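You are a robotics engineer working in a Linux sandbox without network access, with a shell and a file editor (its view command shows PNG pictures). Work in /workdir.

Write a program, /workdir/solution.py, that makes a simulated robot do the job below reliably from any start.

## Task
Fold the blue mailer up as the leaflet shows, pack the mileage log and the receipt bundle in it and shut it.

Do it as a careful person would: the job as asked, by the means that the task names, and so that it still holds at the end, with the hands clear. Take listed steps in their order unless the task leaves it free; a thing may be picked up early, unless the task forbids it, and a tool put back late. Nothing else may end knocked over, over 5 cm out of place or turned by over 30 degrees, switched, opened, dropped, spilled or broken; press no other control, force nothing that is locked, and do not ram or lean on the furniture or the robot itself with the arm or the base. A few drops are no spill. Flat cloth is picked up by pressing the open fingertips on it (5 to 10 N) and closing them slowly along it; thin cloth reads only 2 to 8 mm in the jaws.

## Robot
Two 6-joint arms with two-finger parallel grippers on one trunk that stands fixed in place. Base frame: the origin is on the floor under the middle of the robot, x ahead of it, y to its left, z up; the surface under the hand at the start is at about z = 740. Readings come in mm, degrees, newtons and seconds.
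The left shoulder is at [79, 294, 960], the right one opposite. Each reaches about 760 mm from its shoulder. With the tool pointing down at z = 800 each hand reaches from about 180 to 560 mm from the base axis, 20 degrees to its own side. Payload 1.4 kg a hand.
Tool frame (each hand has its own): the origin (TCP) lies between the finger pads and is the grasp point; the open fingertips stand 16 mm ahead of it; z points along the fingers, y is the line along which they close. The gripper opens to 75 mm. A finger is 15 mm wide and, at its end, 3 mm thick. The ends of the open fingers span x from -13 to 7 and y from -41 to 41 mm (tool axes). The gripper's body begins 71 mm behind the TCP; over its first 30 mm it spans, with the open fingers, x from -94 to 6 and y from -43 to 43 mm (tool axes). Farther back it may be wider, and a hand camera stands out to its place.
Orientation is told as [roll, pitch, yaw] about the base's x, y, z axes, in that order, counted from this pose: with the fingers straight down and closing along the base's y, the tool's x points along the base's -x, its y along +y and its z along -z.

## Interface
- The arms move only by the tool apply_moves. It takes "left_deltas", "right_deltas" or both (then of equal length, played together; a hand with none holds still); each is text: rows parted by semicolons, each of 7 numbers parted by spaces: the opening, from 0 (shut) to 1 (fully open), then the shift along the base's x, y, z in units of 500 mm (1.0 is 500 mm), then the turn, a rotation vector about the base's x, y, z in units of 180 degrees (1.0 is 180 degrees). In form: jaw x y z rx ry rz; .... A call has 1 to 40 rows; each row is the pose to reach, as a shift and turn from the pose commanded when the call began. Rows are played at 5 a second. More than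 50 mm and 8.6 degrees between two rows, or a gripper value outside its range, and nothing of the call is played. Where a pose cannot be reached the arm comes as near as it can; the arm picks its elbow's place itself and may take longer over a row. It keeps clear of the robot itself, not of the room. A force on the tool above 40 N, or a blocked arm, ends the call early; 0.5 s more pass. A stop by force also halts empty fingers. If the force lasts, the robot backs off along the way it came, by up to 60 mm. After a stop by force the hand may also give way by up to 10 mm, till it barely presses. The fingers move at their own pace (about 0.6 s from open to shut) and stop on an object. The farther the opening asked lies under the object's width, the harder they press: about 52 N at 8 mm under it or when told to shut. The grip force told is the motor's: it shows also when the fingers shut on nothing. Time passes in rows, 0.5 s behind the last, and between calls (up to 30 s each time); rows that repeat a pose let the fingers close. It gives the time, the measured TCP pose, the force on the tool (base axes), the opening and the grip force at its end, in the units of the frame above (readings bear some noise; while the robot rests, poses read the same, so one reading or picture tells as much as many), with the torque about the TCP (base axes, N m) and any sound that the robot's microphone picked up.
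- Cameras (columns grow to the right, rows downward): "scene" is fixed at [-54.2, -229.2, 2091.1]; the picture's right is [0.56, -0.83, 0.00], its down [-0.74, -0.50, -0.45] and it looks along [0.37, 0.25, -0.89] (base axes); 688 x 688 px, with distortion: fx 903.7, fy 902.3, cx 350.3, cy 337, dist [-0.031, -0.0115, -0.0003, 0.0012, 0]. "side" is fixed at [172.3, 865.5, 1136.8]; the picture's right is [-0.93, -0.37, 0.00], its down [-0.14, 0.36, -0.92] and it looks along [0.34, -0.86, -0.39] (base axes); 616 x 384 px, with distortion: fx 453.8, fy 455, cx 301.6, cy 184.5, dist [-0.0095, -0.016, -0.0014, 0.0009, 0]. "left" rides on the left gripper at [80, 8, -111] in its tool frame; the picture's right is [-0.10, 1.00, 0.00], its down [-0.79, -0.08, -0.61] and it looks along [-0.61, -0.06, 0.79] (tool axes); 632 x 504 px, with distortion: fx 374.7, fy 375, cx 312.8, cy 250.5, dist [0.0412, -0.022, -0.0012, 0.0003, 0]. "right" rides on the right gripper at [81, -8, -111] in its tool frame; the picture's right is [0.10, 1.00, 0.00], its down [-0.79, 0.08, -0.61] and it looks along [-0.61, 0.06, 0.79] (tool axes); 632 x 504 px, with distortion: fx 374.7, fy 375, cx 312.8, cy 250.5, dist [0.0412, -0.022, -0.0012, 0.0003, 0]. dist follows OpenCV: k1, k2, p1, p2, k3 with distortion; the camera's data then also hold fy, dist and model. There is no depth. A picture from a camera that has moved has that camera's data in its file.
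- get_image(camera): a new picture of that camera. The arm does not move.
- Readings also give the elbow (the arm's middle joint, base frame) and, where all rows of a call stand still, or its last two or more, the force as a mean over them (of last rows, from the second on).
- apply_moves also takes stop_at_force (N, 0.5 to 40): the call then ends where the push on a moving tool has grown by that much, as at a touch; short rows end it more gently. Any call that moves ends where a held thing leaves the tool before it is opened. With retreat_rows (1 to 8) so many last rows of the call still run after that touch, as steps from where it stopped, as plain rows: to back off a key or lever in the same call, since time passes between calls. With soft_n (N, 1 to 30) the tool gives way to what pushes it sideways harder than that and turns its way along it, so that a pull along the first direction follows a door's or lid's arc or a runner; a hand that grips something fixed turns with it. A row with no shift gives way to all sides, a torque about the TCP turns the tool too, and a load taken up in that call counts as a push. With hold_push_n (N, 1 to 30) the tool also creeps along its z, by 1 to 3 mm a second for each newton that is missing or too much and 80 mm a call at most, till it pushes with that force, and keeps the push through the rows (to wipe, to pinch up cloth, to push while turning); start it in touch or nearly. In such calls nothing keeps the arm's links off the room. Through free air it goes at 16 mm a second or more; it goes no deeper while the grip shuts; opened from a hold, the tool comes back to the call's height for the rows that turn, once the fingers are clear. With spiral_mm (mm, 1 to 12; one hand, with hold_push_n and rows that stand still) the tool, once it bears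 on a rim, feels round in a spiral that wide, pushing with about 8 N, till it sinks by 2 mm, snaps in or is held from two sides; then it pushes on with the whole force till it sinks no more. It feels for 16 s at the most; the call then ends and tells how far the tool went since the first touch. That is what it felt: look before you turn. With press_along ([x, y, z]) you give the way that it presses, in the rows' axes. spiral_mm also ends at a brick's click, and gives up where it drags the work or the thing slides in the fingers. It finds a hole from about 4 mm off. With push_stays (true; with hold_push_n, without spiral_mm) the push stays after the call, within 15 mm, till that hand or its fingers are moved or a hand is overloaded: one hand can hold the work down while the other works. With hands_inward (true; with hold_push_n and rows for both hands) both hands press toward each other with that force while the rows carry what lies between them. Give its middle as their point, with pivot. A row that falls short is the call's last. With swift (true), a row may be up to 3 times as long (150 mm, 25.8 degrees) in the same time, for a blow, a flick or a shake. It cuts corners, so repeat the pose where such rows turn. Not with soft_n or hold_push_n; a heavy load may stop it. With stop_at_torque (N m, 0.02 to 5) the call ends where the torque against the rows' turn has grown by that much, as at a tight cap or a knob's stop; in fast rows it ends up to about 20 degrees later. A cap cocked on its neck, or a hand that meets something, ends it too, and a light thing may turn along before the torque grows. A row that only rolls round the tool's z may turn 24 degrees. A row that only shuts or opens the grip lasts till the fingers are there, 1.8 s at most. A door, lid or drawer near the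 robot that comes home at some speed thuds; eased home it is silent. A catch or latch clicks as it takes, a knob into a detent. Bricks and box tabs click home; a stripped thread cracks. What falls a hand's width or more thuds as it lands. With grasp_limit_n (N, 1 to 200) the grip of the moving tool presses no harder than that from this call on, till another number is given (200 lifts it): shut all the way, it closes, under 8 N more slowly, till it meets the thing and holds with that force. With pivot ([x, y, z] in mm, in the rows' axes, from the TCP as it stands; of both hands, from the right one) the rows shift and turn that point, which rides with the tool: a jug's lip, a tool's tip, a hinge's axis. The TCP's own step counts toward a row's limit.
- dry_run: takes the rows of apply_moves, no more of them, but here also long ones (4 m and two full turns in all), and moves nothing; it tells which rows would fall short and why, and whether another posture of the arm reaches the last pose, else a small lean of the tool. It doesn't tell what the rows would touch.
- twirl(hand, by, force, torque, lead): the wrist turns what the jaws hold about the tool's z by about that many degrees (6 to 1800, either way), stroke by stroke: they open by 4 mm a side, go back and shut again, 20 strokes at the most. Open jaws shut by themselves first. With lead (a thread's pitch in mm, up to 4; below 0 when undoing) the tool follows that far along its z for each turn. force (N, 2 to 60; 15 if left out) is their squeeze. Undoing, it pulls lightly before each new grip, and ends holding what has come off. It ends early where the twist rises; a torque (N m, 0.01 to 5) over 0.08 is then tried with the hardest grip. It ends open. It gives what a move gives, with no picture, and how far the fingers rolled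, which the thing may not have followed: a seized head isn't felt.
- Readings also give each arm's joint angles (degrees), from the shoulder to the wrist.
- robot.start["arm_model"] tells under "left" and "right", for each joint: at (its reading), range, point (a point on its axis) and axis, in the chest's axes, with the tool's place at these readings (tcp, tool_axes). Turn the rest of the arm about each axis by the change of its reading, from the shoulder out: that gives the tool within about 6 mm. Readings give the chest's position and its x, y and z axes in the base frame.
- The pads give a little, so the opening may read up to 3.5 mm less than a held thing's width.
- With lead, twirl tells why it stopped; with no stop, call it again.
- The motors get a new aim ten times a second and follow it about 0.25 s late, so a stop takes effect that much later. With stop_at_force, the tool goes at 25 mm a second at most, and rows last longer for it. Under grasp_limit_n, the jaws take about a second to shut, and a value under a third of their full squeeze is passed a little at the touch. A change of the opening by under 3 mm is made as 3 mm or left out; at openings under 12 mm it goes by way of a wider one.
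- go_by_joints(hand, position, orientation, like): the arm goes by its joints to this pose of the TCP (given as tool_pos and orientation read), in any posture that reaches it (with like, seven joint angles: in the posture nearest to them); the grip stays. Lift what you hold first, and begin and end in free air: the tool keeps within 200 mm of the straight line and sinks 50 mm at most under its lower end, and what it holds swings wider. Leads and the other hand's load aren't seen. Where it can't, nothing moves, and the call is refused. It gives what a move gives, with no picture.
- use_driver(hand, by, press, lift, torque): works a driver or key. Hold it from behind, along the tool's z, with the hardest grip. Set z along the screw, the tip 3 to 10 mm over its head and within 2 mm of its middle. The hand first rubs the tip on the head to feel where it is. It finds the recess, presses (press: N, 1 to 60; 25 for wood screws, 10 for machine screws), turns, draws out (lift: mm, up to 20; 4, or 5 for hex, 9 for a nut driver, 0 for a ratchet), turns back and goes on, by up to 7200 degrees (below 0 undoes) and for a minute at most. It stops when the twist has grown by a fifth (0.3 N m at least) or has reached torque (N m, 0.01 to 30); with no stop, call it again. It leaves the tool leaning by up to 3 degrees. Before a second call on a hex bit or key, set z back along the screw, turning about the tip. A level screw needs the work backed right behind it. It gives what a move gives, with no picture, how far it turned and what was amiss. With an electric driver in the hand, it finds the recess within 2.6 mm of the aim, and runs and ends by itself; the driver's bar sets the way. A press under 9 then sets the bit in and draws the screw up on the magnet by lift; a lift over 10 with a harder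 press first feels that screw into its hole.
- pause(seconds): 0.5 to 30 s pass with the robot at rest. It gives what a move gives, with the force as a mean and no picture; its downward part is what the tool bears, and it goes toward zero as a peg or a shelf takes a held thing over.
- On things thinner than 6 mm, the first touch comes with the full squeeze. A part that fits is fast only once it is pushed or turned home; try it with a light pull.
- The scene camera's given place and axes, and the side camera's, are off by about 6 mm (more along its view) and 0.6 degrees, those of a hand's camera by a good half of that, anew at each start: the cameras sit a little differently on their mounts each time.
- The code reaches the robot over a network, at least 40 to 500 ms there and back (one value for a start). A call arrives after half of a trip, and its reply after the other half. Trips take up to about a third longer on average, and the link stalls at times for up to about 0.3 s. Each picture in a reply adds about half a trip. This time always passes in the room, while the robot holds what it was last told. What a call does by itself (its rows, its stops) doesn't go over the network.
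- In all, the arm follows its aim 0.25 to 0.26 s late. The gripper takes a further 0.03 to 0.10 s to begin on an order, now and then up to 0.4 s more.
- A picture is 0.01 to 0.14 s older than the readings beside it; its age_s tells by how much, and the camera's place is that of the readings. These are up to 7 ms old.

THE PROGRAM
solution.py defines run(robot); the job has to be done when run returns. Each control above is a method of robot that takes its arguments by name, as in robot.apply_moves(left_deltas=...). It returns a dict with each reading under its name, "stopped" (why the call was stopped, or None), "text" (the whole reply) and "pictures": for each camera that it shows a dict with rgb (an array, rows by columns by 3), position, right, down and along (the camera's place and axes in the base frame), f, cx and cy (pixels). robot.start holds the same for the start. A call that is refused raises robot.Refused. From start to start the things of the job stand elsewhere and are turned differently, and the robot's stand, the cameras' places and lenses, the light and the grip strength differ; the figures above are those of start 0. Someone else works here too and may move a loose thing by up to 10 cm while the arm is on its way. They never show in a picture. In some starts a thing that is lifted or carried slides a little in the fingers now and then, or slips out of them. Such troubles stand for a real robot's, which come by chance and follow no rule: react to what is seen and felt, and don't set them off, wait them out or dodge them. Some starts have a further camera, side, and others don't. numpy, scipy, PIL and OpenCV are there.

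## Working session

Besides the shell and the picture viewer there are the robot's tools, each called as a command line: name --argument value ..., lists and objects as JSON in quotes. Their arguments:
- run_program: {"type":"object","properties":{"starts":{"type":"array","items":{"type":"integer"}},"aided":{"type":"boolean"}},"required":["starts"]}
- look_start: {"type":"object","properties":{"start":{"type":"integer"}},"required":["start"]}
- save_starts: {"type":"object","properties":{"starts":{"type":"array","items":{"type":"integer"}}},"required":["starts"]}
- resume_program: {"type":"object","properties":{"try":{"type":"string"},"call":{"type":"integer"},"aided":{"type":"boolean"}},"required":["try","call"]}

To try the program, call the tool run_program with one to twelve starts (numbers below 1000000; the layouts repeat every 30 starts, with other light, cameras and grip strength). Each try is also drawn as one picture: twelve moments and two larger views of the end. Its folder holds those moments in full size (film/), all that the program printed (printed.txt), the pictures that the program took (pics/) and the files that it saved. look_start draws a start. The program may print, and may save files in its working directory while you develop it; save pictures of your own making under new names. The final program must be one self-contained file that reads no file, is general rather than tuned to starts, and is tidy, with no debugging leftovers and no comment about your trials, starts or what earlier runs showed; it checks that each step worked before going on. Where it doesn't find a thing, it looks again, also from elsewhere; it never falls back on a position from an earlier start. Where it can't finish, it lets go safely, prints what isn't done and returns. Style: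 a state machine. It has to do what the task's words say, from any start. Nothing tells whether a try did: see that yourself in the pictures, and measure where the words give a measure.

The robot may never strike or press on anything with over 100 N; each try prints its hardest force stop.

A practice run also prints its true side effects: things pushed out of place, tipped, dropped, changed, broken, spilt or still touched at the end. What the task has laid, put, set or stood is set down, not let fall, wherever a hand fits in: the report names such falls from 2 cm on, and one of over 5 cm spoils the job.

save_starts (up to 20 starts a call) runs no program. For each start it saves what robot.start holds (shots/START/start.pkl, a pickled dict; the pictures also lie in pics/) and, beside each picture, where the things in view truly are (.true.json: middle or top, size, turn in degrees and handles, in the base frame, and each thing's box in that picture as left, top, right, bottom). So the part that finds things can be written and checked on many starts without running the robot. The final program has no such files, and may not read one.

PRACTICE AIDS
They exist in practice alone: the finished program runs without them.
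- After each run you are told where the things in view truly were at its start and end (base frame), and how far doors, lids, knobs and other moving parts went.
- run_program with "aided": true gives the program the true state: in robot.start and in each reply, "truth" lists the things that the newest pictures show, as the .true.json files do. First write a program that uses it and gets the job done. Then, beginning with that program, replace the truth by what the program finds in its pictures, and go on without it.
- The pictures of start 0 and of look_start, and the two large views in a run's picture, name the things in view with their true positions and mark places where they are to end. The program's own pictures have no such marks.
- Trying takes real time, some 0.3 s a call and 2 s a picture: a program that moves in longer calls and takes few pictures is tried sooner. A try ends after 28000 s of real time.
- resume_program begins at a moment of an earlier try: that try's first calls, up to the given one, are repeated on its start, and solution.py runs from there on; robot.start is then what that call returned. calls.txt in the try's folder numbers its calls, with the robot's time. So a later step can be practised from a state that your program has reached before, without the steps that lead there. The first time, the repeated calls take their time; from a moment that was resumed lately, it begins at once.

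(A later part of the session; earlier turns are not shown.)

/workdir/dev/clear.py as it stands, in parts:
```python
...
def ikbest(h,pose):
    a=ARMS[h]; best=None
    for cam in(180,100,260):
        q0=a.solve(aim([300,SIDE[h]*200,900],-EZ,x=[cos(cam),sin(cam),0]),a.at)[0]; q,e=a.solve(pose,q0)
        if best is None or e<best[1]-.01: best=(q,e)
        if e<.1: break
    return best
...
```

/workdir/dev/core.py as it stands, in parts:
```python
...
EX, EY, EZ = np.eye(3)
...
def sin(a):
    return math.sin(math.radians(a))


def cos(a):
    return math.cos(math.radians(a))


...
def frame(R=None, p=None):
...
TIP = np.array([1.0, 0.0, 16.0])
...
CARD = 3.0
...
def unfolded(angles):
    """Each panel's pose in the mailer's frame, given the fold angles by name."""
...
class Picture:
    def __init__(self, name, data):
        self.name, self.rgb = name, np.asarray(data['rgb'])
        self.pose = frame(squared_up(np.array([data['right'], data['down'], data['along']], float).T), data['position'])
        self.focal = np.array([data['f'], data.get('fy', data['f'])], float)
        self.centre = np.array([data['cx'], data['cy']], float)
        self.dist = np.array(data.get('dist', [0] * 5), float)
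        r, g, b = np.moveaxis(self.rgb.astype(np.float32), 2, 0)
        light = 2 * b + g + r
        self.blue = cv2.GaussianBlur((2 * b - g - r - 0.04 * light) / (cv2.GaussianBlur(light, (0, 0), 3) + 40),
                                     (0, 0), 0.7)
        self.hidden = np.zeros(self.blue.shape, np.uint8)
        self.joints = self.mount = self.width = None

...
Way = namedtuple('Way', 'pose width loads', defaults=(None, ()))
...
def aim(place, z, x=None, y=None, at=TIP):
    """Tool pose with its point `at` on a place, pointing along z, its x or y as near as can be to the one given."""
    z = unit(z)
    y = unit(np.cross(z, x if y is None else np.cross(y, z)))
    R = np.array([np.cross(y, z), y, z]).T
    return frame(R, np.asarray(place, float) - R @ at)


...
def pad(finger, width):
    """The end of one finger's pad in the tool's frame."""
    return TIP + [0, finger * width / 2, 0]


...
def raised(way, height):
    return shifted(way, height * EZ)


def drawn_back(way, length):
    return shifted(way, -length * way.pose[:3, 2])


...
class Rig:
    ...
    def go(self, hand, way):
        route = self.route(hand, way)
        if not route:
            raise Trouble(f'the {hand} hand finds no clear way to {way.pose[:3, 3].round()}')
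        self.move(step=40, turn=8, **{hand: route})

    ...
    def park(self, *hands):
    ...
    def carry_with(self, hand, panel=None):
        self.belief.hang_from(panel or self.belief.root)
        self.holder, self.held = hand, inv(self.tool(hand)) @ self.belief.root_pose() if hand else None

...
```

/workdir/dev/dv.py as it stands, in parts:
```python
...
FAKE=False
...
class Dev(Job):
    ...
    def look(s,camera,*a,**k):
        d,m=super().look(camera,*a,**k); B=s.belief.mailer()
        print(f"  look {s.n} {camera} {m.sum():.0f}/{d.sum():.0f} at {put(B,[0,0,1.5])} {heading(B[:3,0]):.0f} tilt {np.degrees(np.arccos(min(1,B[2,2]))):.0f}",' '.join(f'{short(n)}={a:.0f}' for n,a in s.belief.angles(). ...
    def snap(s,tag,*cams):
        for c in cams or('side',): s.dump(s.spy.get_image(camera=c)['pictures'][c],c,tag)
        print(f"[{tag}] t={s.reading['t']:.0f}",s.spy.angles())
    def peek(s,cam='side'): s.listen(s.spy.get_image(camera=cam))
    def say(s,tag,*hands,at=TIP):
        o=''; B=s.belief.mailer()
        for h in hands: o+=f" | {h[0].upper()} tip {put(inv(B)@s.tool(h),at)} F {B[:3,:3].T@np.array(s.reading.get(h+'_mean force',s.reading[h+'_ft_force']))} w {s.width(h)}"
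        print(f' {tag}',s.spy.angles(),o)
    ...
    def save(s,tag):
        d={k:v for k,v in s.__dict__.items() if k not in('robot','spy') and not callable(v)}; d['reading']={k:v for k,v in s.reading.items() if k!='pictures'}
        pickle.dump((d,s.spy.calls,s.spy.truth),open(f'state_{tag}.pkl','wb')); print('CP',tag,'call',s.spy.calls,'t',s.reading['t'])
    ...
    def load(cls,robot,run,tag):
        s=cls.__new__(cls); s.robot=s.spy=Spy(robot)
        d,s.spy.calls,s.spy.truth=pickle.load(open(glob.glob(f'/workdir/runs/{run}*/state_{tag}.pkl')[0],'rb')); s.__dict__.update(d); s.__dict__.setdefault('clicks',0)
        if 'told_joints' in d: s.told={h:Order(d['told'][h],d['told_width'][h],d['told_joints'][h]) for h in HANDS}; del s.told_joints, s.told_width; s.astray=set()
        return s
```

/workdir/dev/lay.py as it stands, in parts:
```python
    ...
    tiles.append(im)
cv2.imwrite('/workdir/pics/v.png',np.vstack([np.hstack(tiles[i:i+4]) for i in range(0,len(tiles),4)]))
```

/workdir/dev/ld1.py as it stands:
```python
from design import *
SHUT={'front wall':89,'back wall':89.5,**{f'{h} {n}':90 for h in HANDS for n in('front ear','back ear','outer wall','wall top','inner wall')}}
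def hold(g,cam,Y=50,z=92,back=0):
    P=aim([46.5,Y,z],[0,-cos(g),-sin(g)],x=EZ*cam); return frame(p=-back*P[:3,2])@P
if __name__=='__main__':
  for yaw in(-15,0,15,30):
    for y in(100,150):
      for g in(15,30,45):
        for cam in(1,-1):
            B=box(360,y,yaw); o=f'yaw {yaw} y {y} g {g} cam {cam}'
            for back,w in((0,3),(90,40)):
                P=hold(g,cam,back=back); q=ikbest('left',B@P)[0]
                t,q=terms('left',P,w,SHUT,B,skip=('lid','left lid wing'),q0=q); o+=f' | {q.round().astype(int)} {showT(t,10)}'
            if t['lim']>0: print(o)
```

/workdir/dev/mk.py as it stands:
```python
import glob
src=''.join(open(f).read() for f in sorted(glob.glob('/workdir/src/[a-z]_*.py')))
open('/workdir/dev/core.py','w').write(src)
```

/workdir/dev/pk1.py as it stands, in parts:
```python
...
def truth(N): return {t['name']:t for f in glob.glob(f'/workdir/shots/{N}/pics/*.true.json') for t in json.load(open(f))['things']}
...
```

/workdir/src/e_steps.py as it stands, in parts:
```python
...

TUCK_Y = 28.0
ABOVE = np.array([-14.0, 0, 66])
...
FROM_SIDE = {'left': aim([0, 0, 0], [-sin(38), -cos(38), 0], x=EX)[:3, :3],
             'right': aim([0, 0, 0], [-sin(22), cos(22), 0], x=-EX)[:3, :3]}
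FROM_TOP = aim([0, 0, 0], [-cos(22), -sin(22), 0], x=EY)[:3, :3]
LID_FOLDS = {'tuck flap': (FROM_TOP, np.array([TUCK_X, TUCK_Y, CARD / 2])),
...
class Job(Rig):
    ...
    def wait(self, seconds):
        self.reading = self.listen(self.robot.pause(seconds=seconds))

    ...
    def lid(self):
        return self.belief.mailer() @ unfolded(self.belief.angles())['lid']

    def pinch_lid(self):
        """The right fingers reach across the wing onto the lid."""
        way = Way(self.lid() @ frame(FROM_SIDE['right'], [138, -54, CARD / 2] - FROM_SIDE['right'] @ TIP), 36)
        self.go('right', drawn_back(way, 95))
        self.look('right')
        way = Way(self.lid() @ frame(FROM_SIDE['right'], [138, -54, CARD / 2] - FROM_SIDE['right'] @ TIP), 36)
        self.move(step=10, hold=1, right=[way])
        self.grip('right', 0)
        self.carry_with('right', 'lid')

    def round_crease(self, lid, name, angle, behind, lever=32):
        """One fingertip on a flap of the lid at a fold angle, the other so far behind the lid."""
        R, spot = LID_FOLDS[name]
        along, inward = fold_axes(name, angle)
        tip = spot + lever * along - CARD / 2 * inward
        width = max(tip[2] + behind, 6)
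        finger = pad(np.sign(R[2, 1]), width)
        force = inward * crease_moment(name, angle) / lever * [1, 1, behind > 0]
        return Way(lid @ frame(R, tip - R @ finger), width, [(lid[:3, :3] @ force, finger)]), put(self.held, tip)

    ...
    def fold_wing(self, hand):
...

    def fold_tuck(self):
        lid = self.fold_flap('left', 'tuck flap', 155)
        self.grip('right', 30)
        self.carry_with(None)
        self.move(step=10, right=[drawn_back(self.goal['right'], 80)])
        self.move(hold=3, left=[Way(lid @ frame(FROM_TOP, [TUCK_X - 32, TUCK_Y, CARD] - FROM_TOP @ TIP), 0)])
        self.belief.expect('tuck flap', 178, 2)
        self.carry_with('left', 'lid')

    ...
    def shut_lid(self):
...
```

```bash
cd /workdir; W=250 ./lg; grep CP runs/078*/log.txt
```

```text
/workdir/runs/078_start27
  look 28 scene 44/44 at [359.6 120.  741.5] -0 tilt 0 fw=90 bw=89 lfe=90 lbe=90 low=90 lwt=90 liw=90 rfe=90 rbe=90 row=90 rwt=90 riw=90 | TRUE box [364.0, 120.0, 741.0] -1 tilt 0 fw=90 bw=90 lfe=89 lbe=89 low=90 lwt=90 liw=89 rwt=94
 pre box [364.0, 120.0, 741.0] -1 tilt 0 fw=90 lfe=89 lbe=89 low=90 lwt=90 liw=89 rbe=89  | R tip [ 177.3 -405.2   10.3] F [ 0.4 -0.2 -0.1] w 74.8
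[grip] t=508 box [364.0, 120.0, 741.0] -1 tilt 0 fw=90 lfe=89 lbe=89 low=90 lwt=90 liw=89 rbe=89
 grip box [364.0, 120.0, 741.0] -1 tilt 0 fw=90 lfe=89 lbe=89 low=90 lwt=90 liw=89 rbe=89  | R tip [ 176.1 -404.6    9. ] F [-2.  -0.1  0.3] w 51.6
{'centre': [540.0, -287.0, 752.0], 'yaw': -127.0, 'tilt': 0} [ 531.2 -288.2  764.7]
 pre box [364.0, 120.0, 741.0] -1 tilt 0 fw=90 bw=90 lbe=89 low=90 lwt=90 liw=89 rfe=89 rbe=89 row=90 rwt=94 riw=85  | R tip [ 5.1  2.  23.5] F [-2.1 -2.4  1.3] w 51.0
[grip] t=520 box [365.0, 119.0, 741.0] 0 tilt 0 fw=89 bw=89 l=-2 lbe=89 low=90 lwt=90 liw=89 rfe=89 rbe=89 row=90 rwt=94 riw=85
 grip box [365.0, 119.0, 741.0] 0 tilt 0 fw=89 bw=89 l=-2 lbe=89 low=90 lwt=90 liw=89 rfe=89 rbe=89 row=90 rwt=94 riw=85  | R tip [ 6.4  2.8 20.2] F [-1.3 -1.6  1.1] w 56.4
{'centre': [376.0, 126.0, 751.0], 'yaw': -92.0, 'tilt': 0} [362.7 119.5 775.5]
  look 31 scene 44/44 at [359.6 120.  741.5] 0 tilt 0 fw=90 bw=89 lfe=90 lbe=90 low=90 lwt=90 liw=90 rfe=90 rbe=90 row=90 rwt=90 riw=90 | TRUE box [364.0, 119.0, 741.0] 0 tilt 0 fw=89 bw=89 l=-2 lfe=89 lbe=89 low=90 lwt=90 liw=89 rwt=94
{'centre': [376.0, 126.0, 751.0], 'yaw': -92.0, 'tilt': 0}
 pre box [364.0, 119.0, 741.0] 0 tilt 0 lfe=89 low=90 lwt=90 liw=89 rfe=89 rbe=89 row=90 rwt=94 riw=85  | R tip [  96.9 -342.6   10.8] F [0.4 0.2 0.2] w 75.1
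[grip] t=537 box [364.0, 119.0, 741.0] 0 tilt 0 lfe=89 low=90 lwt=90 liw=89 rfe=89 rbe=89 row=90 rwt=94 riw=85
 grip box [364.0, 119.0, 741.0] 0 tilt 0 lfe=89 low=90 lwt=90 liw=89 rfe=89 rbe=89 row=90 rwt=94 riw=85  | R tip [  95.8 -341.1    9.8] F [-0.8 -0.2  1.5] w 49.4
{'centre': [465.0, -223.0, 752.0], 'yaw': -136.0, 'tilt': 0} [ 454.5 -223.   765.5]
 pre box [364.0, 119.0, 741.0] 0 tilt 0 fw=89 bw=89 l=-2 lbe=89 low=90 lwt=90 liw=89 rfe=89 rbe=89 row=90 rwt=94 riw=85  | R tip [ 5.   0.4 35.7] F [-5.7 -5.7  1.7] w 49.4
[grip] t=548 box [365.0, 119.0, 741.0] 0 tilt 0 fw=89 bw=89 l=-1 lbe=89 low=90 lwt=90 liw=89 rfe=89 rbe=89 row=90 rwt=94 riw=85
 grip box [365.0, 119.0, 741.0] 0 tilt 0 fw=89 bw=89 l=-1 lbe=89 low=90 lwt=90 liw=89 rfe=89 rbe=89 row=90 rwt=94 riw=85  | R tip [ 3.7  1.3 36.2] F [-0.1  0.3 -0.1] w 55.4
{'centre': [378.0, 120.0, 767.0], 'yaw': -93.0, 'tilt': 0} [360.1 118.1 791.5]
  look 34 scene 44/44 at [360.2 119.8 741.5] 1 tilt 0 fw=90 bw=89 lfe=90 lbe=90 low=90 lwt=90 liw=90 rfe=90 rbe=90 row=90 rwt=90 riw=90 | TRUE box [365.0, 119.0, 741.0] 0 tilt 0 fw=89 bw=89 l=-1 lfe=89 lbe=89 low=90 lwt=90 liw=89 rwt=94
{'centre': [378.0, 120.0, 767.0], 'yaw': -93.0, 'tilt': 0}
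  look 35 right 38/49 at [360.1 118.8 741.5] 1 tilt 0 fw=90 bw=89 lfe=90 lbe=90 low=90 lwt=90 liw=90 rfe=90 rbe=90 row=90 rwt=90 riw=90 | TRUE box [365.0, 119.0, 741.0] 0 tilt 0 fw=89 bw=89 l=-1 lwt=90 rbe=89 row=90 rwt=94 riw=85
[pinched] t=568 box [368.0, 119.0, 741.0] 0 tilt 0 fw=89 bw=89 lwt=90 liw=89 rbe=89 row=90 rwt=94 riw=85
 pinched box [368.0, 119.0, 741.0] 0 tilt 0 fw=89 bw=89 lwt=90 liw=89 rbe=89 row=90 rwt=94 riw=85  | R tip [ 47.5 -54.3  94.2] F [-1.4 -0.9  1. ] w 2.2
  look 37 left 45/56 at [360.  118.4 741.5] 0 tilt 0 fw=90 bw=89 lfe=90 lbe=90 low=90 lwt=90 liw=90 rfe=90 rbe=90 row=90 rwt=90 riw=90 | TRUE box [368.0, 119.0, 742.0] 0 tilt 0 fw=89 bw=89 lwt=90 rfe=89 rbe=89 row=90 rwt=94 riw=85
 (-25, 14) box [369.0, 119.0, 742.0] 0 tilt 0 bw=89 low=90 lwt=90 rfe=89 rbe=89 row=90 rwt=94 riw=85  | L tip [ 67.8 102.1 107. ] F [0.4 1.1 0.9] w 5.4 | R tip [ 47.5 -54.   94. ] F [-1.3 -0.8 -0.7] w 2.2
 (30, 14) box [364.0, 118.0, 742.0] 3 tilt 0 bw=90 llw=37 low=90 lwt=90 liw=89 rfe=89 rlw=5 row=90 rwt=94 riw=85  | L tip [ 45.7  98.3 106.2] F [ 6.2  3.  -0.9] w 30.0 | R tip [ 47.5 -54.   94. ] F [-2.9 -3.3  1.1] w 2.4
 (70, 14) box [365.0, 120.0, 742.0] 1 tilt 0 bw=90 llw=90 low=90 lwt=90 liw=89 rfe=89 rlw=3 row=90 rwt=94 riw=85  | L tip [ 41.   80.1 104.8] F [ 0.7  2.6 -1.2] w 45.4 | R tip [ 47.5 -54.   94. ] F [-1.8 -1.4  1.2] w 2.2
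 (110, 14) box [366.0, 121.0, 742.0] 0 tilt 0 bw=90 llw=124 low=90 lwt=90 liw=89 rfe=89 rlw=1 row=90 rwt=94 riw=85  | L tip [ 46.8  59.6 108.7] F [ 0.6  2.3 -0.9] w 45.4 | R tip [ 47.5 -54.   94. ] F [ 0.1 -1.7  0.9] w 2.2
 (125, 14) box [366.0, 121.0, 742.0] 0 tilt 0 bw=90 llw=132 low=90 lwt=90 liw=89 rfe=89 rlw=1 row=90 rwt=94 riw=85  | L tip [ 48.6  56.4 108.5] F [ 0.3  1.7 -1.2] w 42.4 | R tip [ 47.5 -54.   94. ] F [-2.5 -3.   1.1] w 2.2
 (145, 0) box [364.0, 120.0, 742.0] 1 tilt 0 bw=90 llw=147 low=90 lwt=90 liw=89 rfe=89 rlw=1 row=90 rwt=94 riw=85  | L tip [ 41.6  50.5 107.5] F [1.6 3.  0.3] w 21.3 | R tip [ 47.5 -54.   94. ] F [-0.1 -0.9 -0.4] w 2.2
 (155, 0) box [363.0, 120.0, 742.0] 1 tilt 0 bw=90 l=-1 llw=158 low=90 lwt=90 liw=89 rbe=89 rlw=2 row=90 rwt=94 riw=85  | L tip [ 42.8  45.6 106.6] F [ 1.2  1.9 -0.2] w 16.5 | R tip [ 47.5 -54.   94. ] F [-1.2 -1.8  1. ] w 2.2
 (115, 8) box [361.0, 124.0, 742.0] 1 tilt 0 bw=90 l=-1 llw=136 low=90 lwt=90 liw=89 rfe=89 rlw=1 row=90 rwt=94 riw=85  | L tip [ 41.5  49.6 109.2] F [-0.9  0.4  0.6] w 39.7 | R tip [ 47.5 -54.   94. ] F [-2.7 -3.3  0.7] w 2.2
[lwing] t=593 box [362.0, 124.0, 742.0] 1 tilt 0 bw=90 l=-1 llw=91 low=90 lwt=90 liw=89 rfe=89 row=90 rwt=94 riw=85
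 lwing box [362.0, 124.0, 742.0] 1 tilt 0 bw=90 l=-1 llw=91 low=90 lwt=90 liw=89 rfe=89 row=90 rwt=94 riw=85 
  look 39 left 51/53 at [355.4 121.8 742.3] 1 tilt 1 fw=90 bw=89 lfe=90 lbe=90 llw=89 low=90 lwt=90 liw=90 rfe=90 rbe=90 row=90 rwt=90 riw=90 | TRUE box [363.0, 124.0, 742.0] 1 tilt 0 fw=89 bw=90 l=-1 llw=91 lwt=90 liw=89 rfe=89 row=90 rwt=94 riw=85
 (-25, 14) box [363.0, 124.0, 742.0] 1 tilt 0 fw=89 bw=90 l=-1 llw=91 lwt=90 liw=89 rfe=89 row=90 rwt=94 riw=85  | L tip [ 67.6  27.9 176. ] F [ 0.3 -0.3 -0.3] w 5.1 | R tip [ 47.3 -54.2  94.2] F [-0.2  0.6  0.6] w 2.2
 (30, 14) box [360.0, 121.0, 741.0] 4 tilt 0 fw=89 bw=90 tf=13 llw=91 lwt=90 liw=89 rfe=89 rlw=5 row=90 rwt=94 riw=85  | L tip [ 51.   28.9 172.5] F [ 6.  -0.6  3.3] w 29.4 | R tip [ 47.3 -54.2  94.2] F [-5.1  0.3 -2.7] w 2.4
 (70, 14) box [357.0, 121.0, 742.0] 4 tilt 0 fw=90 bw=90 tf=16 llw=91 lwt=90 liw=89 rfe=89 rlw=5 row=90 rwt=94 riw=85  | L tip [ 62.5  28.2 161. ] F [4.  0.8 6.1] w 44.3 | R tip [ 47.3 -54.2  94.2] F [-4.1 -1.8 -5.1] w 2.4
 (110, 14) box [348.0, 122.0, 742.0] 5 tilt 0 fw=90 bw=90 l=-2 tf=24 llw=91 lwt=90 liw=89 rfe=89 rlw=3 row=90 rwt=94 riw=85  | L tip [ 72.9  24.6 141.8] F [3.1 0.8 6.1] w 47.0 | R tip [ 47.3 -54.2  94.2] F [-0.6 -0.1 -6. ] w 2.4
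 (125, 14) box [334.0, 121.0, 742.0] 7 tilt 0 fw=90 bw=91 l=-3 tf=29 llw=91 lwt=90 liw=89 rfe=89 rlw=3 row=90 rwt=94 riw=85  | L tip [ 76.9  21.3 130. ] F [3.9 1.8 5.1] w 43.7 | R tip [ 47.3 -54.2  94.2] F [-2.6 -2.7 -3.7] w 2.4
 (145, 0) box [323.0, 121.0, 742.0] 10 tilt 0 fw=90 bw=90 l=-3 tf=30 llw=91 lwt=90 liw=89 rfe=89 rlw=5 row=90 rwt=94 riw=85  | L tip [ 59.1  23.  127. ] F [10.1 -0.3  6. ] w 20.2 | R tip [ 47.3 -54.2  94.2] F [-7.3 -1.2 -2.5] w 2.7
 (155, 0) box [323.0, 121.0, 741.0] 10 tilt 0 fw=90 bw=90 l=-3 tf=32 llw=91 lwt=90 liw=89 rfe=89 rlw=6 row=90 rwt=94 riw=85  | L tip [ 57.   22.9 126.7] F [7.7 0.5 5.9] w 15.7 | R tip [ 47.3 -54.2  94.2] F [-5.5 -0.9 -1.3] w 2.7
[tuck] t=620 box [307.0, 108.0, 742.0] 41 tilt 0 fw=90 bw=91 l=11 tf=19 lfe=89 llw=91 low=90 lwt=90 liw=89 rlw=-1 row=90 rwt=94
 tuck box [307.0, 108.0, 742.0] 41 tilt 0 fw=90 bw=91 l=11 tf=19 lfe=89 llw=91 low=90 lwt=90 liw=89 rlw=-1 row=90 rwt=94  | L tip [-22.8  34.1  94.1] F [2.  0.1 1.9] w 0.0
  look 41 right 8/66 at [345.4 126.9 749.8] 4 tilt 2 fw=90 bw=89 tf=178 lfe=90 lbe=90 llw=89 low=90 lwt=90 liw=90 rfe=90 rbe=90 row=90 rwt=90 riw=90 | TRUE box [307.0, 108.0, 742.0] 41 tilt 0 fw=90 bw=91 l=11 tf=19 llw=91 low=90 lwt=90 liw=89 rlw=-1 
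 (-25, 14) box [307.0, 108.0, 742.0] 41 tilt 0 bw=91 l=11 tf=19 llw=91 low=90 lwt=90 liw=89 rfe=89 rlw=-1 row=90 rwt=94 riw=85  | L tip [-22.9  34.2  94. ] F [-0.1  1.   1.5] w 0.0 | R tip [  66.4 -101.1  109.9] F [-0.  -0.5  0.3] w 5.4
 (30, 14) box [306.0, 108.0, 742.0] 41 tilt 0 bw=91 l=8 tf=19 llw=91 low=90 lwt=90 liw=89 rfe=89 rlw=-1 row=90 rwt=94 riw=85  | L tip [-22.9  34.2  94. ] F [0.4 0.3 1.4] w 0.0 | R tip [  7.9 -88.9  91. ] F [-0.6  0.  -1.3] w 30.0
 (70, 14) box [306.0, 108.0, 743.0] 41 tilt 2 bw=91 l=8 tf=18 llw=91 low=90 lwt=90 liw=89 rfe=89 rlw=-1 row=90 rwt=94 riw=85  | L tip [-22.9  34.2  94. ] F [0.4 0.4 0.4] w 0.0 | R tip [ 49.7 -67.6 109.1] F [-0.6 -0.5 -0.4] w 45.1
 (110, 14) box [295.0, 102.0, 741.0] 42 tilt 0 fw=90 bw=91 l=8 tf=20 llw=91 low=90 lwt=90 liw=89 rlw=-6 row=90 rwt=94 riw=85  | L tip [-22.9  34.2  94. ] F [0.4 1.7 1.3] w 0.0 | R tip [ 68.4 -57.5 114.6] F [-0.6 -1.5 -1. ] w 45.1
 (125, 14) box [293.0, 103.0, 741.0] 43 tilt 0 bw=91 l=9 tf=20 llw=91 low=90 lwt=90 liw=89 rfe=89 rlw=-4 row=90 rwt=94 riw=85  | L tip [-22.9  34.2  94. ] F [1.1 0.4 1.3] w 0.0 | R tip [ 62.7 -54.7 112.4] F [ 1.1 -0.4 -0.4] w 42.1
 (145, 0) box [290.0, 102.0, 741.0] 46 tilt 0 bw=91 l=8 tf=19 llw=91 low=90 lwt=90 liw=89 rfe=89 row=90 rwt=94 riw=85  | L tip [-22.9  34.2  94. ] F [-0.6  0.5  0.2] w 0.0 | R tip [ 36.5 -52.3 110. ] F [ 0.4 -0.   0.3] w 20.8
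 (155, 0) box [289.0, 102.0, 741.0] 48 tilt 0 bw=91 l=7 tf=21 llw=91 low=90 lwt=90 liw=89 rfe=89 rlw=2 row=90 rwt=94 riw=85  | L tip [-22.9  34.2  94. ] F [0.5 0.1 1.2] w 0.0 | R tip [ 37.9 -49.5 110.1] F [-1.  -2.  -0.1] w 16.5
 (115, 8) box [288.0, 102.0, 742.0] 48 tilt 0 bw=91 l=8 tf=20 llw=91 low=90 lwt=90 liw=89 rfe=89 row=90 rwt=94 riw=85  | L tip [-22.9  34.2  94. ] F [0.1 0.2 1. ] w 0.0 | R tip [ 49.9 -50.9 108.5] F [-0.6  0.2  0.1] w 39.4
[rwing] t=650 box [288.0, 102.0, 741.0] 48 tilt 0 fw=90 bw=91 l=7 tf=19 llw=91 low=90 lwt=90 liw=89 row=90 rwt=94 riw=85
 rwing box [288.0, 102.0, 741.0] 48 tilt 0 fw=90 bw=91 l=7 tf=19 llw=91 low=90 lwt=90 liw=89 row=90 rwt=94 riw=85 
CP placed call 205 t 498.8
CP packed call 229 t 556.2
CP pinched call 234 t 567.9
CP lwing call 255 t 593.3
CP tuck call 275 t 619.6
CP rwing call 297 t 650.1
```

```bash
cd /workdir; ls runs/078_start27/pics/*.png | tr '\n' ' ' | sed 's/runs.078_start27.pics.//g'; cat > dev/pp.py <<'E'
"""pp.py run names... : sheet of raw run pictures, cropped about a point"""
import sys,glob,cv2,json,numpy as np,argparse
a=argparse.ArgumentParser(); a.add_argument('run'); a.add_argument('names',nargs='+'); a.add_argument('-n',type=int,default=3); a.add_argument('-w',type=int,default=480); a.add_argument('-p',type=float,nargs=3,default=[380,120,850]); a.add_argument('-r',type=float,default=170)
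a=a.parse_args(); run=sorted(glob.glob(f'/workdir/runs/{a.run}*'))[-1]; ims=[]
for n in a.names:
    f=sorted(glob.glob(f'{run}/pics/{int(n):03d}_*.png'))[0]; im=cv2.imread(f); w=a.w; h=int(w*.85); cam=f.split('_')[-1][:-4]
    if cam in('left','right'): im=cv2.resize(im[::-1,::-1],(w,h),interpolation=cv2.INTER_AREA)
    else:
        j=json.load(open(f[:-4]+'.json')); j=j.get('camera',j)
        d=np.array(a.p)-j['position']; z=d@j['along']; u=np.array([j['cx']+j['f']*(d@j['right'])/z,j['cy']+j['f']*(d@j['down'])/z]); k=w/2/(a.r*j['f']/z)
        im=cv2.warpAffine(im,np.array([[k,0,w/2-k*u[0]],[0,k,h/2-k*u[1]]]),(w,h),flags=cv2.INTER_CUBIC)
    im=np.ascontiguousarray((255*(im/255.)**.7).astype(np.uint8)); cv2.putText(im,f'{n} {cam}',(4,18),0,.55,(0,255,255),1); ims.append(im)
while len(ims)%a.n: ims.append(ims[0]*0)
cv2.imwrite('/workdir/pics/v.png',np.vstack([np.hstack(ims[i:i+a.n]) for i in range(0,len(ims),a.n)]))
E
```

```text
236_side.png 245_scene.png 249_side.png 254_side.png 258_scene.png 262_side.png 267_side.png 271_scene.png 273_right.png 276_side.png 278_left.png 280_side.png 282_side.png 284_side.png 286_side.png 288_side.png 290_side.png 292_side.png 296_side.png 298_side.png 300_left.png 302_side.png 304_side.png 306_side.png 308_side.png 310_side.png 312_side.png 314_side.png 318_side.png 321_right.png 323_side.png 325_side.png 327_side.png 329_side.png 331_side.png 333_side.png 335_side.png 338_side.png 341_side.png 
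```

```bash
cd /workdir; python3 dev/pp.py 078 254 273 300 302 304 308 -n 3 -w 500
```

```text
(no output)
```

View /workdir/pics/v.png

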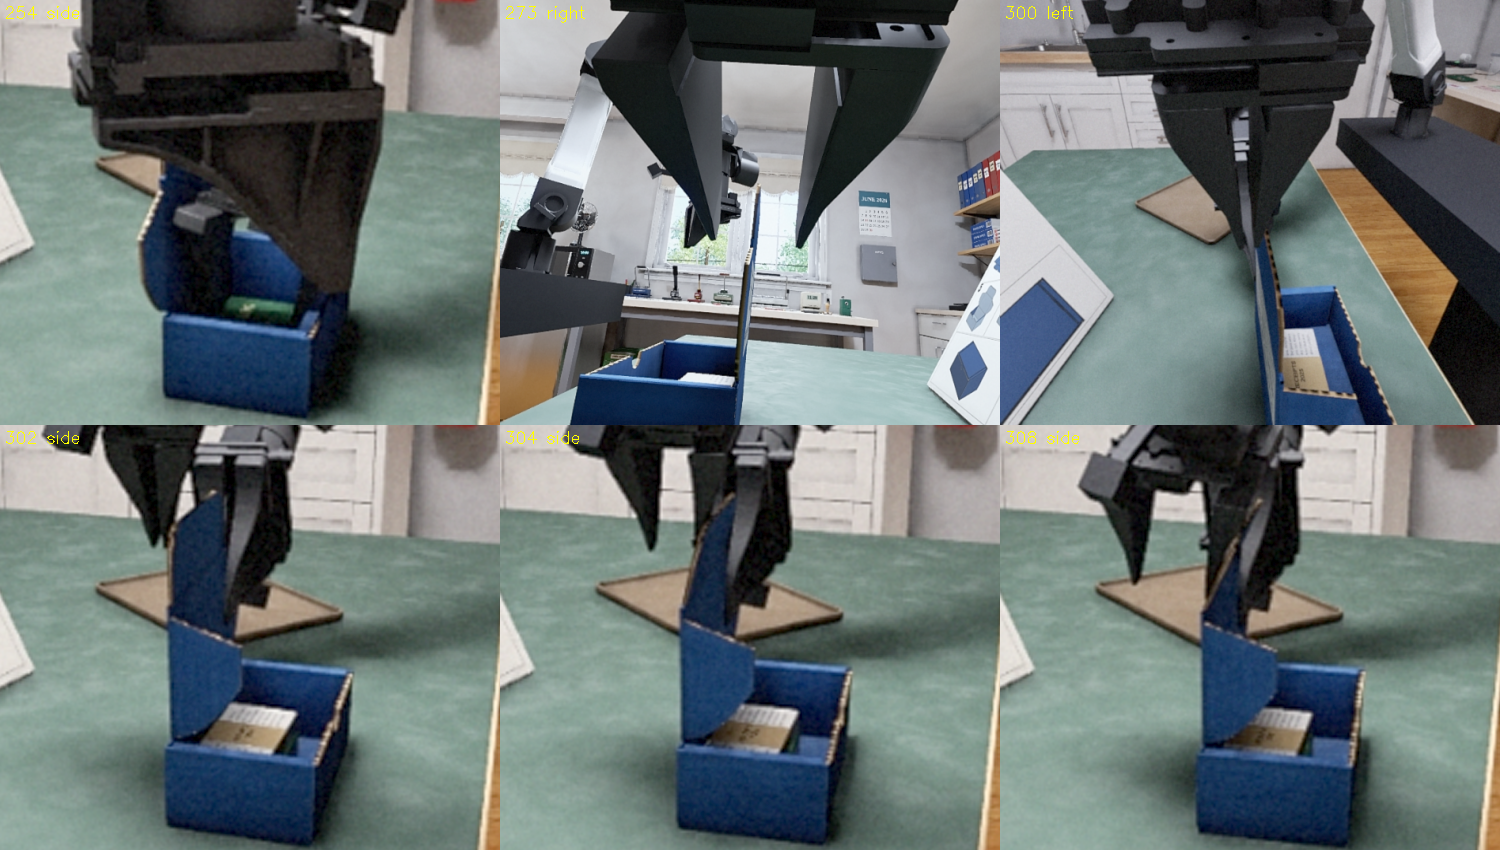

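```bash
cd /workdir; python3 - <<'E'
s=open('src/e_steps.py').read()
s=s.replace("FROM_TOP = aim([0, 0, 0], [-cos(22), -sin(22), 0], x=EY)","FROM_TOP = aim([0, 0, 0], [-cos(25), sin(25), 0], x=-EY)").replace('TUCK_Y = 28.0','TUCK_Y = -20.0')
a=s.index('    def pinch_lid'); b=s.index('    def round_crease')
s=s[:a]+'''    def pinch_lid(self):
        """The left fingers reach across the wing onto the lid."""
        R = FROM_SIDE['left']
        grip = frame(R, [138, 50, CARD / 2] - R @ TIP)
        self.go('left', drawn_back(Way(self.lid() @ grip, 36), 95))
        self.look('left')
        self.move(step=10, hold=1, left=[Way(self.lid() @ grip)])
        self.grip('left', 0)
        self.carry_with('left', 'lid')

'''+s[b:]
a=s.index('    def fold_tuck'); t=s[a:]
t=t.replace("'left'","'@'").replace("'right'","'left'").replace("'@'","'right'").replace('left=[','@=[').replace('right=[','left=[').replace('@=[','right=[').replace('pad(-1','pad(@').replace('pad(1,','pad(-1,').replace('pad(@','pad(1')
s=s[:a]+t
open('src/e_steps.py','w').write(s)
E
cat > dev/exp.py <<'E'
from dv import *
def run(robot):
    g=Dev.load(robot,'078','packed'); b=g.belief
    def st(t,*h,c='side'): g.snap(t,c); g.say(t,*h)
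    g.pinch_lid(); g.save('pinched')
    pf=g.push_flap
    def push(h,n,l,s): r=pf(h,n,l,s); g.peek('side' if h=='right' else 'scene'); g.say(str(s[-1]),h); return r
    g.push_flap=push
    g.fold_wing('right'); st('rwing'); g.save('rwing')
    g.fold_tuck(); st('tuck','right'); g.save('tuck')
    if not FAKE and g.spy.truth['tuck flap']['now']<150: return
    g.fold_wing('left'); g.park('left'); st('lwing'); g.save('lwing')
    mv=g.move
    def move(**k): mv(**k); st('shut','right')
    g.move=move; g.shut_lid(); del g.move; g.save('shut')
    g.move(right=[raised(g.goal['right'],50)]); g.wait(3); st('end')
E
cd dev; python3 mk.py; VERB=pinch_lid,fold_wing,fold_tuck,shut_lid python3 fake.py 27 | cut -c1-210 | grep -v '^     fold' | awk 'NR%3==1 || !/^     /' | sed 's/: .*R \[/ R [/'
```

```text
     pinch_lid l [-31   4 107  66  91  -1] : 
     pinch_lid l [-25  19 103  65  69  28] : 
     pinch_lid l [-19  34 100  64  47  58] : 
     pinch_lid l [-16  37 100  61  43  65] : 
     pinch_lid l [ -9  38 108  44  41  75] : 
     pinch_lid l [ -6  39 112  36  40  81] : llw=1b
     pinch_lid l [ -6  39 112  36  40  81] : l=-2f llw=-2f
(-25, 14) t=573  L [48.2 50.  93. ] q[ -6  39 112  36  40  81] R [  66.3 -100.4  106.6] q[ 23  35 109  -8  31 -38]: rlw=5f gap 109
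(30, 14) t=576  L [48.2 50.  93. ] q[ -6  38 111  34  39  83] R [  48.9 -100.5  107. ] q[ 25  33 115 -10  29 -36]:  gap 102
(70, 14) t=577  L [48.2 50.  93. ] q[ -5  39 111  35  38  82] R [ 41.4 -84.4 107.1] q[ 28  32 115 -15  32 -33]:  gap 88
(110, 14) t=579  L [48.2 50.  93. ] q[ -5  39 112  37  39  80] R [ 40.9 -62.5 107.1] q[ 30  34 112 -19  36 -30]:  gap 75
(125, 14) t=580  L [48.2 50.  93. ] q[ -5  39 112  38  39  80] R [ 42.7 -54.9 107.1] q[ 30  35 111 -20  38 -30]:  gap 74
(145, 0) t=582  L [48.2 50.  93. ] q[ -5  39 112  36  39  81] R [ 39.4 -46.6 107.2] q[ 32  35 111 -19  37 -28]: l=-0f tf=-0f rlw=-0f gap 66
(155, 0) t=583  L [48.2 50.  93. ] q[ -5  39 112  36  39  81] R [ 41.8 -43.6 107.1] q[ 32  36 110 -18  37 -28]: l=-0f tf=-0f rlw=-0f gap 65
(115, 8) t=2  L [48.2 50.  93. ] q[ -5  39 112  37  39  80] R [ 38.4 -59.8 107.2] q[ 30  34 113 -20  37 -30]:  gap 75
rwing t=4  L [48.2 50.  93. ] q[ -6  39 112  36  40  81] R [  38.9 -125.4  125.9] q[ 21  27 118  -6  30 -40]:  gap 135
rwing t=4  L [48.2 50.  93. ] q[ -6  39 112  36  40  81] R [  38.9 -125.4  125.9] q[ 21  27 118  -6  30 -40]:  gap 135Traceback (most recent call last):
  File "/workdir/dev/fake.py", line 50, in <module>
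    import exp; exp.FAKE=True; t=time.time(); exp.run(Fake()); print('cpu',round(time.time()-t,1))
                                              ~~~~~~~^^^^^^^^
  File "/workdir/dev/exp.py", line 10, in run
    g.fold_tuck(); st('tuck','right'); g.save('tuck')
    ~~~~~~~~~~~^^
  File "/workdir/dev/core.py", line 1314, in fold_tuck
    lid = self.fold_flap('right', 'tuck flap', 155)
  File "/workdir/dev/core.py", line 1295, in fold_flap
    self.go(hand, drawn_back(self.round_crease(self.lid(), name, -25, 0)[0], 50))
    ~~~~~~~^^^^^^^^^^^^^^^^^^^^^^^^^^^^^^^^^^^^^^^^^^^^^^^^^^^^^^^^^^^^^^^^^^^^^^
  File "/workdir/dev/core.py", line 829, in go
    raise Trouble(f'the {hand} hand finds no clear way to {way.pose[:3, 3].round()}')
core.Trouble: the right hand finds no clear way to [429.  73. 974.]
```

```bash
cd /workdir/dev; cat > ld3.py <<'E'
from ld1 import *
L=unfolded(SHUT)['lid']
for bx in((352,120,0),(330,120,0),(330,120,-12),(310,120,0),(310,120,-12)):
 B=box(*bx)
 for g in(25,35,45):
    R=aim([0,0,0],[-cos(g),sin(g),0],x=-EY)[:3,:3]; o=f'{bx} g {g}'
    for p,back in(([219,-20,-18],0),([219,-20,-18],50),([160,-20,3],0)):
        P=L@at(p,R); P=frame(p=-back*P[:3,2])@P; q,e=ikbest('right',B@P); o+=f' | {q.round().astype(int)} {e:.0f}'
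    print(o)
 R=FROM_SIDE['left']; P=L@at([152,101,-16],R); P=frame(p=-50*P[:3,2])@P; print('   L',ikbest('left',B@P)[0].round(),ikbest('left',B@L@at([138,50,1.5],R))[0].round())
E
python3 ld3.py
```

```text
(352, 120, 0) g 25 | [ 45  61  25  76  72 -42] 0 | [ 43  55  25  81  72 -43] 4 | [ 47  50  58  53  73 -40] 0
(352, 120, 0) g 35 | [ 43  45  56  53  65 -41] 0 | [ 40  41  54  61  64 -44] 0 | [ 44  42  75  37  65 -40] 0
(352, 120, 0) g 45 | [ 40  38  73  36  57 -40] 0 | [ 37  32  74  43  55 -43] 0 | [ 42  37  88  21  58 -38] 0
   L [-20.  42.  93.  69.  42.  59.] [ -7.  38. 113.  38.  39.  79.]
(330, 120, 0) g 25 | [ 47  51  43  67  73 -40] 0 | [ 45  50  35  77  72 -42] 0 | [ 49  46  66  49  74 -38] 0
(330, 120, 0) g 35 | [ 44  40  65  49  66 -40] 0 | [ 42  35  63  57  64 -42] 0 | [ 46  38  82  33  66 -38] 0
(330, 120, 0) g 45 | [ 42  33  80  33  58 -38] 0 | [ 38  28  81  40  56 -42] 0 | [ 44  34  94  18  59 -36] 0
   L [-21.  39. 100.  67.  43.  58.] [ -7.  35. 119.  36.  39.  78.]
(330, 120, -12) g 25 | [ 47  43  58  58  77 -28] 0 | [ 46  39  54  66  77 -30] 0 | [ 49  41  75  42  78 -26] 0
(330, 120, -12) g 35 | [ 45  33  77  40  71 -28] 0 | [ 43  27  77  46  70 -30] 0 | [ 47  33  90  25  73 -26] 0
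(330, 120, -12) g 45 | [ 43  26  92  22  66 -26] 0 | [ 40  19  95  29  64 -29] 0 | [ 45  28 104   8  67 -24] 0
   L [-16.  51.  78.  82.  46.  50.] [ -4.  44. 102.  54.  41.  65.]
(310, 120, 0) g 25 | [ 49  46  53  62  73 -38] 0 | [ 47  43  47  72  73 -40] 0 | [ 51  42  72  46  74 -36] 0
(310, 120, 0) g 35 | [ 46  36  72  46  66 -38] 0 | [ 44  31  70  53  65 -41] 0 | [ 48  35  87  31  67 -36] 0
(310, 120, 0) g 45 | [ 44  30  86  30  59 -36] 0 | [ 40  24  87  37  57 -40] 0 | [ 46  31  99  15  60 -35] 0
   L [-23.  36. 105.  65.  44.  56.] [ -8.  32. 124.  34.  39.  77.]
(310, 120, -12) g 25 | [ 49  39  65  54  78 -27] 0 | [ 48  35  61  62  77 -28] 0 | [ 51  38  80  40  79 -24] 0
(310, 120, -12) g 35 | [ 47  30  83  37  72 -26] 0 | [ 45  23  82  44  71 -28] 0 | [ 49  31  95  23  74 -24] 0
(310, 120, -12) g 45 | [ 45  23  97  20  67 -25] 0 | [ 42  15  99  27  65 -27] 0 | [ 47  26 108   6  69 -22] 0
   L [-16.  47.  86.  79.  46.  49.] [ -4.  41. 108.  51.  41.  64.]
```

```bash
cd /workdir; sed -i 's/\[-cos(25), sin(25), 0\], x=-EY/[-cos(35), sin(35), 0], x=-EY/; s/TUCK_Y = -20.0/TUCK_Y = -12.0/' src/e_steps.py; cd dev; python3 mk.py; VERB=pinch_lid,fold_wing,fold_tuck,shut_lid python3 fake.py 27 | cut -c1-210 | grep -v '^     ' | sed 's/: .*R \[/ R [/' | tail -32 | uniq
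```

```text
rwing t=4  L [48.2 50.  93. ] q[ -6  39 112  36  40  81] R [  38.9 -125.4  125.9] q[ 21  27 118  -6  30 -40]:  gap 135
(-25, 14) t=11  L [48.2 50.  93. ] q[ -6  39 112  36  40  81] R [ 67.6 -12.  174. ] q[ 41  53  41  62  64 -41]: tf=2f gap 51
(30, 14) t=14  L [48.2 50.  93. ] q[ -6  38 111  35  36  85] R [ 50.2 -12.  174.4] q[ 44  49  52  63  61 -38]:  gap 48
(70, 14) t=15  L [48.2 50.  93. ] q[ -6  37 111  37  33  83] R [ 42.4 -12.  158.5] q[ 43  48  60  55  65 -39]:  gap 49
(110, 14) t=17  L [48.2 50.  93. ] q[ -6  38 112  39  34  80] R [ 41.5 -12.  136.6] q[ 42  48  64  47  68 -39]: tf=2b gap 42
(125, 14) t=19  L [48.2 50.  93. ] q[ -5  38 112  40  35  79] R [ 43.1 -12.  129. ] q[ 42  48  64  44  68 -40]: tf=-4b gap 43
(145, 0) t=20  L [48.2 50.  93. ] q[ -6  38 111  37  36  81] R [ 39.7 -12.  120.8] q[ 43  47  67  44  65 -38]: l=-0f tf=-11b gap 43
(155, 0) t=22  L [48.2 50.  93. ] q[ -6  38 111  37  37  81] R [ 42.  -12.  117.7] q[ 43  48  67  44  65 -39]: l=-0f tf=-13b gap 44
tuck t=27  L [ 49.1 113.  142.2] q[-16  37 101  60  43  65] R [ 47.1 -12.  114. ] q[ 42  48  65  43  64 -39]: l=-3f tf=-3f gap 84
(-25, 14) t=31  L [ 66.3 100.4 106.6] q[-13  43 100  52  42  69] R [ 47.1 -12.  114. ] q[ 42  48  65  43  64 -39]: l=-3f tf=-3f gap 81
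(30, 14) t=33  L [ 48.9 100.5 107. ] q[-13  41 106  53  42  68] R [ 47.1 -12.  114. ] q[ 42  48  64  39  66 -38]: l=-3f tf=-3f gap 77
(70, 14) t=34  L [ 41.4  84.4 107.1] q[-11  38 109  48  40  72] R [ 47.1 -12.  114. ] q[ 43  48  64  39  63 -38]: l=-3f tf=-3f gap 60
(110, 14) t=36  L [ 40.9  62.5 107.1] q[ -7  36 112  40  39  78] R [ 47.1 -12.  114. ] q[ 44  48  64  42  61 -39]: l=-3f tf=-3f gap 41
(125, 14) t=37  L [ 42.7  54.9 107.1] q[ -6  36 112  38  39  80] R [ 47.1 -12.  114. ] q[ 44  48  65  43  61 -39]: l=-3f tf=-3f gap 36
(145, 0) t=39  L [ 39.4  46.6 107.2] q[ -5  35 114  37  39  81] R [ 47.1 -12.  114. ] q[ 43  48  64  42  63 -39]: l=-3f tf=-3f gap 37
(155, 0) t=40  L [ 41.8  43.6 107.1] q[ -5  35 114  36  39  82] R [ 47.1 -12.  114. ] q[ 43  48  64  42  63 -39]: l=-3f tf=-3f gap 36
(115, 8) t=42  L [ 38.4  59.8 107.2] q[ -7  35 113  39  39  78] R [ 47.1 -12.  114. ] q[ 44  48  64  42  61 -39]: l=-3f tf=-3f gap 39
lwing t=48  R [ 47.1 -12.  114. ] q[ 42  48  65  43  64 -39]: l=-3f tf=-3f gap 196
shut t=51  R [ 22.3 -12.  110.9] q[ 52  33 101  12  84 -41]:  gap 164
shut t=55  R [-15.4 -12.   70.3] q[ 55  34 109   3  85 -37]:  gap 156
shut t=57  R [-30.9 -12.   72.3] q[ 51  37  98  19  73 -33]:  gap 165
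shut t=60  R [-34.5 -12.   58. ] q[ 50  42  97  23  71 -32]: rlw=0b gap 140
end t=63  R [-34.5 -12.  108. ] q[ 50  34  90  28  68 -32]:  gap 189
cpu 1.7
```

resume_program --try "078_start27" --call 229 --aided true

```text
start 27: the program ran to its end; ended at 618 s after 45 calls; force stops 0; side effects: records box lid is still touched; picture: runs/079_start27/film.png
truly, at the start (base frame, mm): blue mailer middle [377.0, 93.0, 741.0], turned -98.0 degrees; mileage log middle [536.0, -284.0, 752.0], turned -127.0 degrees; blue mailer inside top [381.0, 93.0, 743.0], turned -98.0 degrees; receipt bundle middle [461.0, -219.0, 752.0], turned -136.0 degrees; blue mailer front wall middle [304.0, 103.0, 741.0], turned to 0.0 degrees (shut 90.0, open 0.0); blue mailer right front ear middle [292.0, 4.0, 741.0], turned to -0.0 degrees (shut 90.0, open 0.0); blue mailer right outer wall middle [362.0, -17.0, 741.0], turned to -0.0 degrees (shut 90.0, open 0.0); blue mailer left front ear middle [319.0, 202.0, 741.0], turned to -0.0 degrees (shut 90.0, open 0.0); blue mailer back wall middle [451.0, 83.0, 741.0], turned to -0.0 degrees (shut 90.0, open 0.0); blue mailer left outer wall middle [392.0, 203.0, 741.0], turned to -0.0 degrees (shut 90.0, open 0.0); blue mailer right wall top middle [358.0, -47.0, 741.0], turned to -0.0 degrees (shut 90.0, open 0.0); blue mailer right back ear middle [436.0, -15.0, 741.0], turned to 0.0 degrees (shut 90.0, open 0.0); blue mailer left wall top middle [396.0, 234.0, 741.0], turned to -0.0 degrees (shut 90.0, open 0.0); blue mailer right inner wall middle [354.0, -77.0, 741.0], turned to -0.0 degrees (shut 90.0, open 0.0); blue mailer left back ear middle [462.0, 183.0, 741.0], turned to 0.0 degrees (shut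 90.0, open 0.0); blue mailer left inner wall middle [400.0, 264.0, 741.0], turned to -0.0 degrees (shut 90.0, open 0.0)
truly, at the end (base frame, mm): blue mailer middle [315.0, 158.0, 741.0], turned -132.0 degrees; mileage log middle [331.0, 152.0, 751.0], turned -129.0 degrees; blue mailer inside top [318.0, 155.0, 743.0], turned -132.0 degrees; receipt bundle middle [332.0, 150.0, 767.0], turned -130.0 degrees; blue mailer right lid wing middle [274.0, 75.0, 838.0], turned to 32.2 degrees (shut 90.0, open 0.0); blue mailer lid middle [341.0, 134.0, 840.0], turned to 11.5 degrees (shut 90.0, open 0.0); blue mailer left lid wing middle [402.0, 203.0, 840.0], turned to 1.1 degrees (shut 90.0, open 0.0); blue mailer right back ear middle [281.0, 81.0, 767.0], turned to 89.4 degrees (shut 90.0, open 0.0); blue mailer right wall top middle [262.0, 98.0, 796.0], turned to 94.2 degrees (shut 90.0, open 0.0); blue mailer back wall middle [349.0, 127.0, 769.0], turned to 91.4 degrees (shut 90.0, open 0.0); blue mailer right inner wall middle [264.0, 101.0, 769.0], turned to 85.1 degrees (shut 90.0, open 0.0); blue mailer right outer wall middle [259.0, 95.0, 769.0], turned to 89.5 degrees (shut 90.0, open 0.0); blue mailer right front ear middle [242.0, 116.0, 768.0], turned to 89.4 degrees (shut 90.0, open 0.0); blue mailer left wall top middle [368.0, 218.0, 797.0], turned to 90.1 degrees (shut 90.0, open 0.0); blue mailer tuck flap middle [325.0, 149.0, 904.0], turned to 17.8 degrees (shut 90.0, open 0.0); blue mailer front wall middle [280.0, 189.0, 769.0], turned to 89.5 degrees (shut 90.0, open 0.0)
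truly, parts that move: blue mailer front wall turns from 90 (shut) to 0 (open) degrees: 0 at the start, 0 to 89.8 on the way, 89.5 at the end; blue mailer right front ear turns from 90 (shut) to 0 (open) degrees: -0 at the start, -0 to 89.4 on the way, 89.4 at the end; blue mailer right outer wall turns from 90 (shut) to 0 (open) degrees: -0 at the start, -0 to 89.5 on the way, 89.5 at the end; blue mailer left front ear turns from 90 (shut) to 0 (open) degrees: -0 at the start, -0 to 89.8 on the way, 89.4 at the end; blue mailer back wall turns from 90 (shut) to 0 (open) degrees: -0 at the start, -0 to 91.4 on the way, 91.4 at the end; blue mailer left outer wall turns from 90 (shut) to 0 (open) degrees: -0 at the start, -0 to 90.4 on the way, 89.5 at the end; blue mailer right wall top turns from 90 (shut) to 0 (open) degrees: -0 at the start, -0 to 94.5 on the way, 94.2 at the end; blue mailer right back ear turns from 90 (shut) to 0 (open) degrees: 0 at the start, 0 to 89.4 on the way, 89.4 at the end
```

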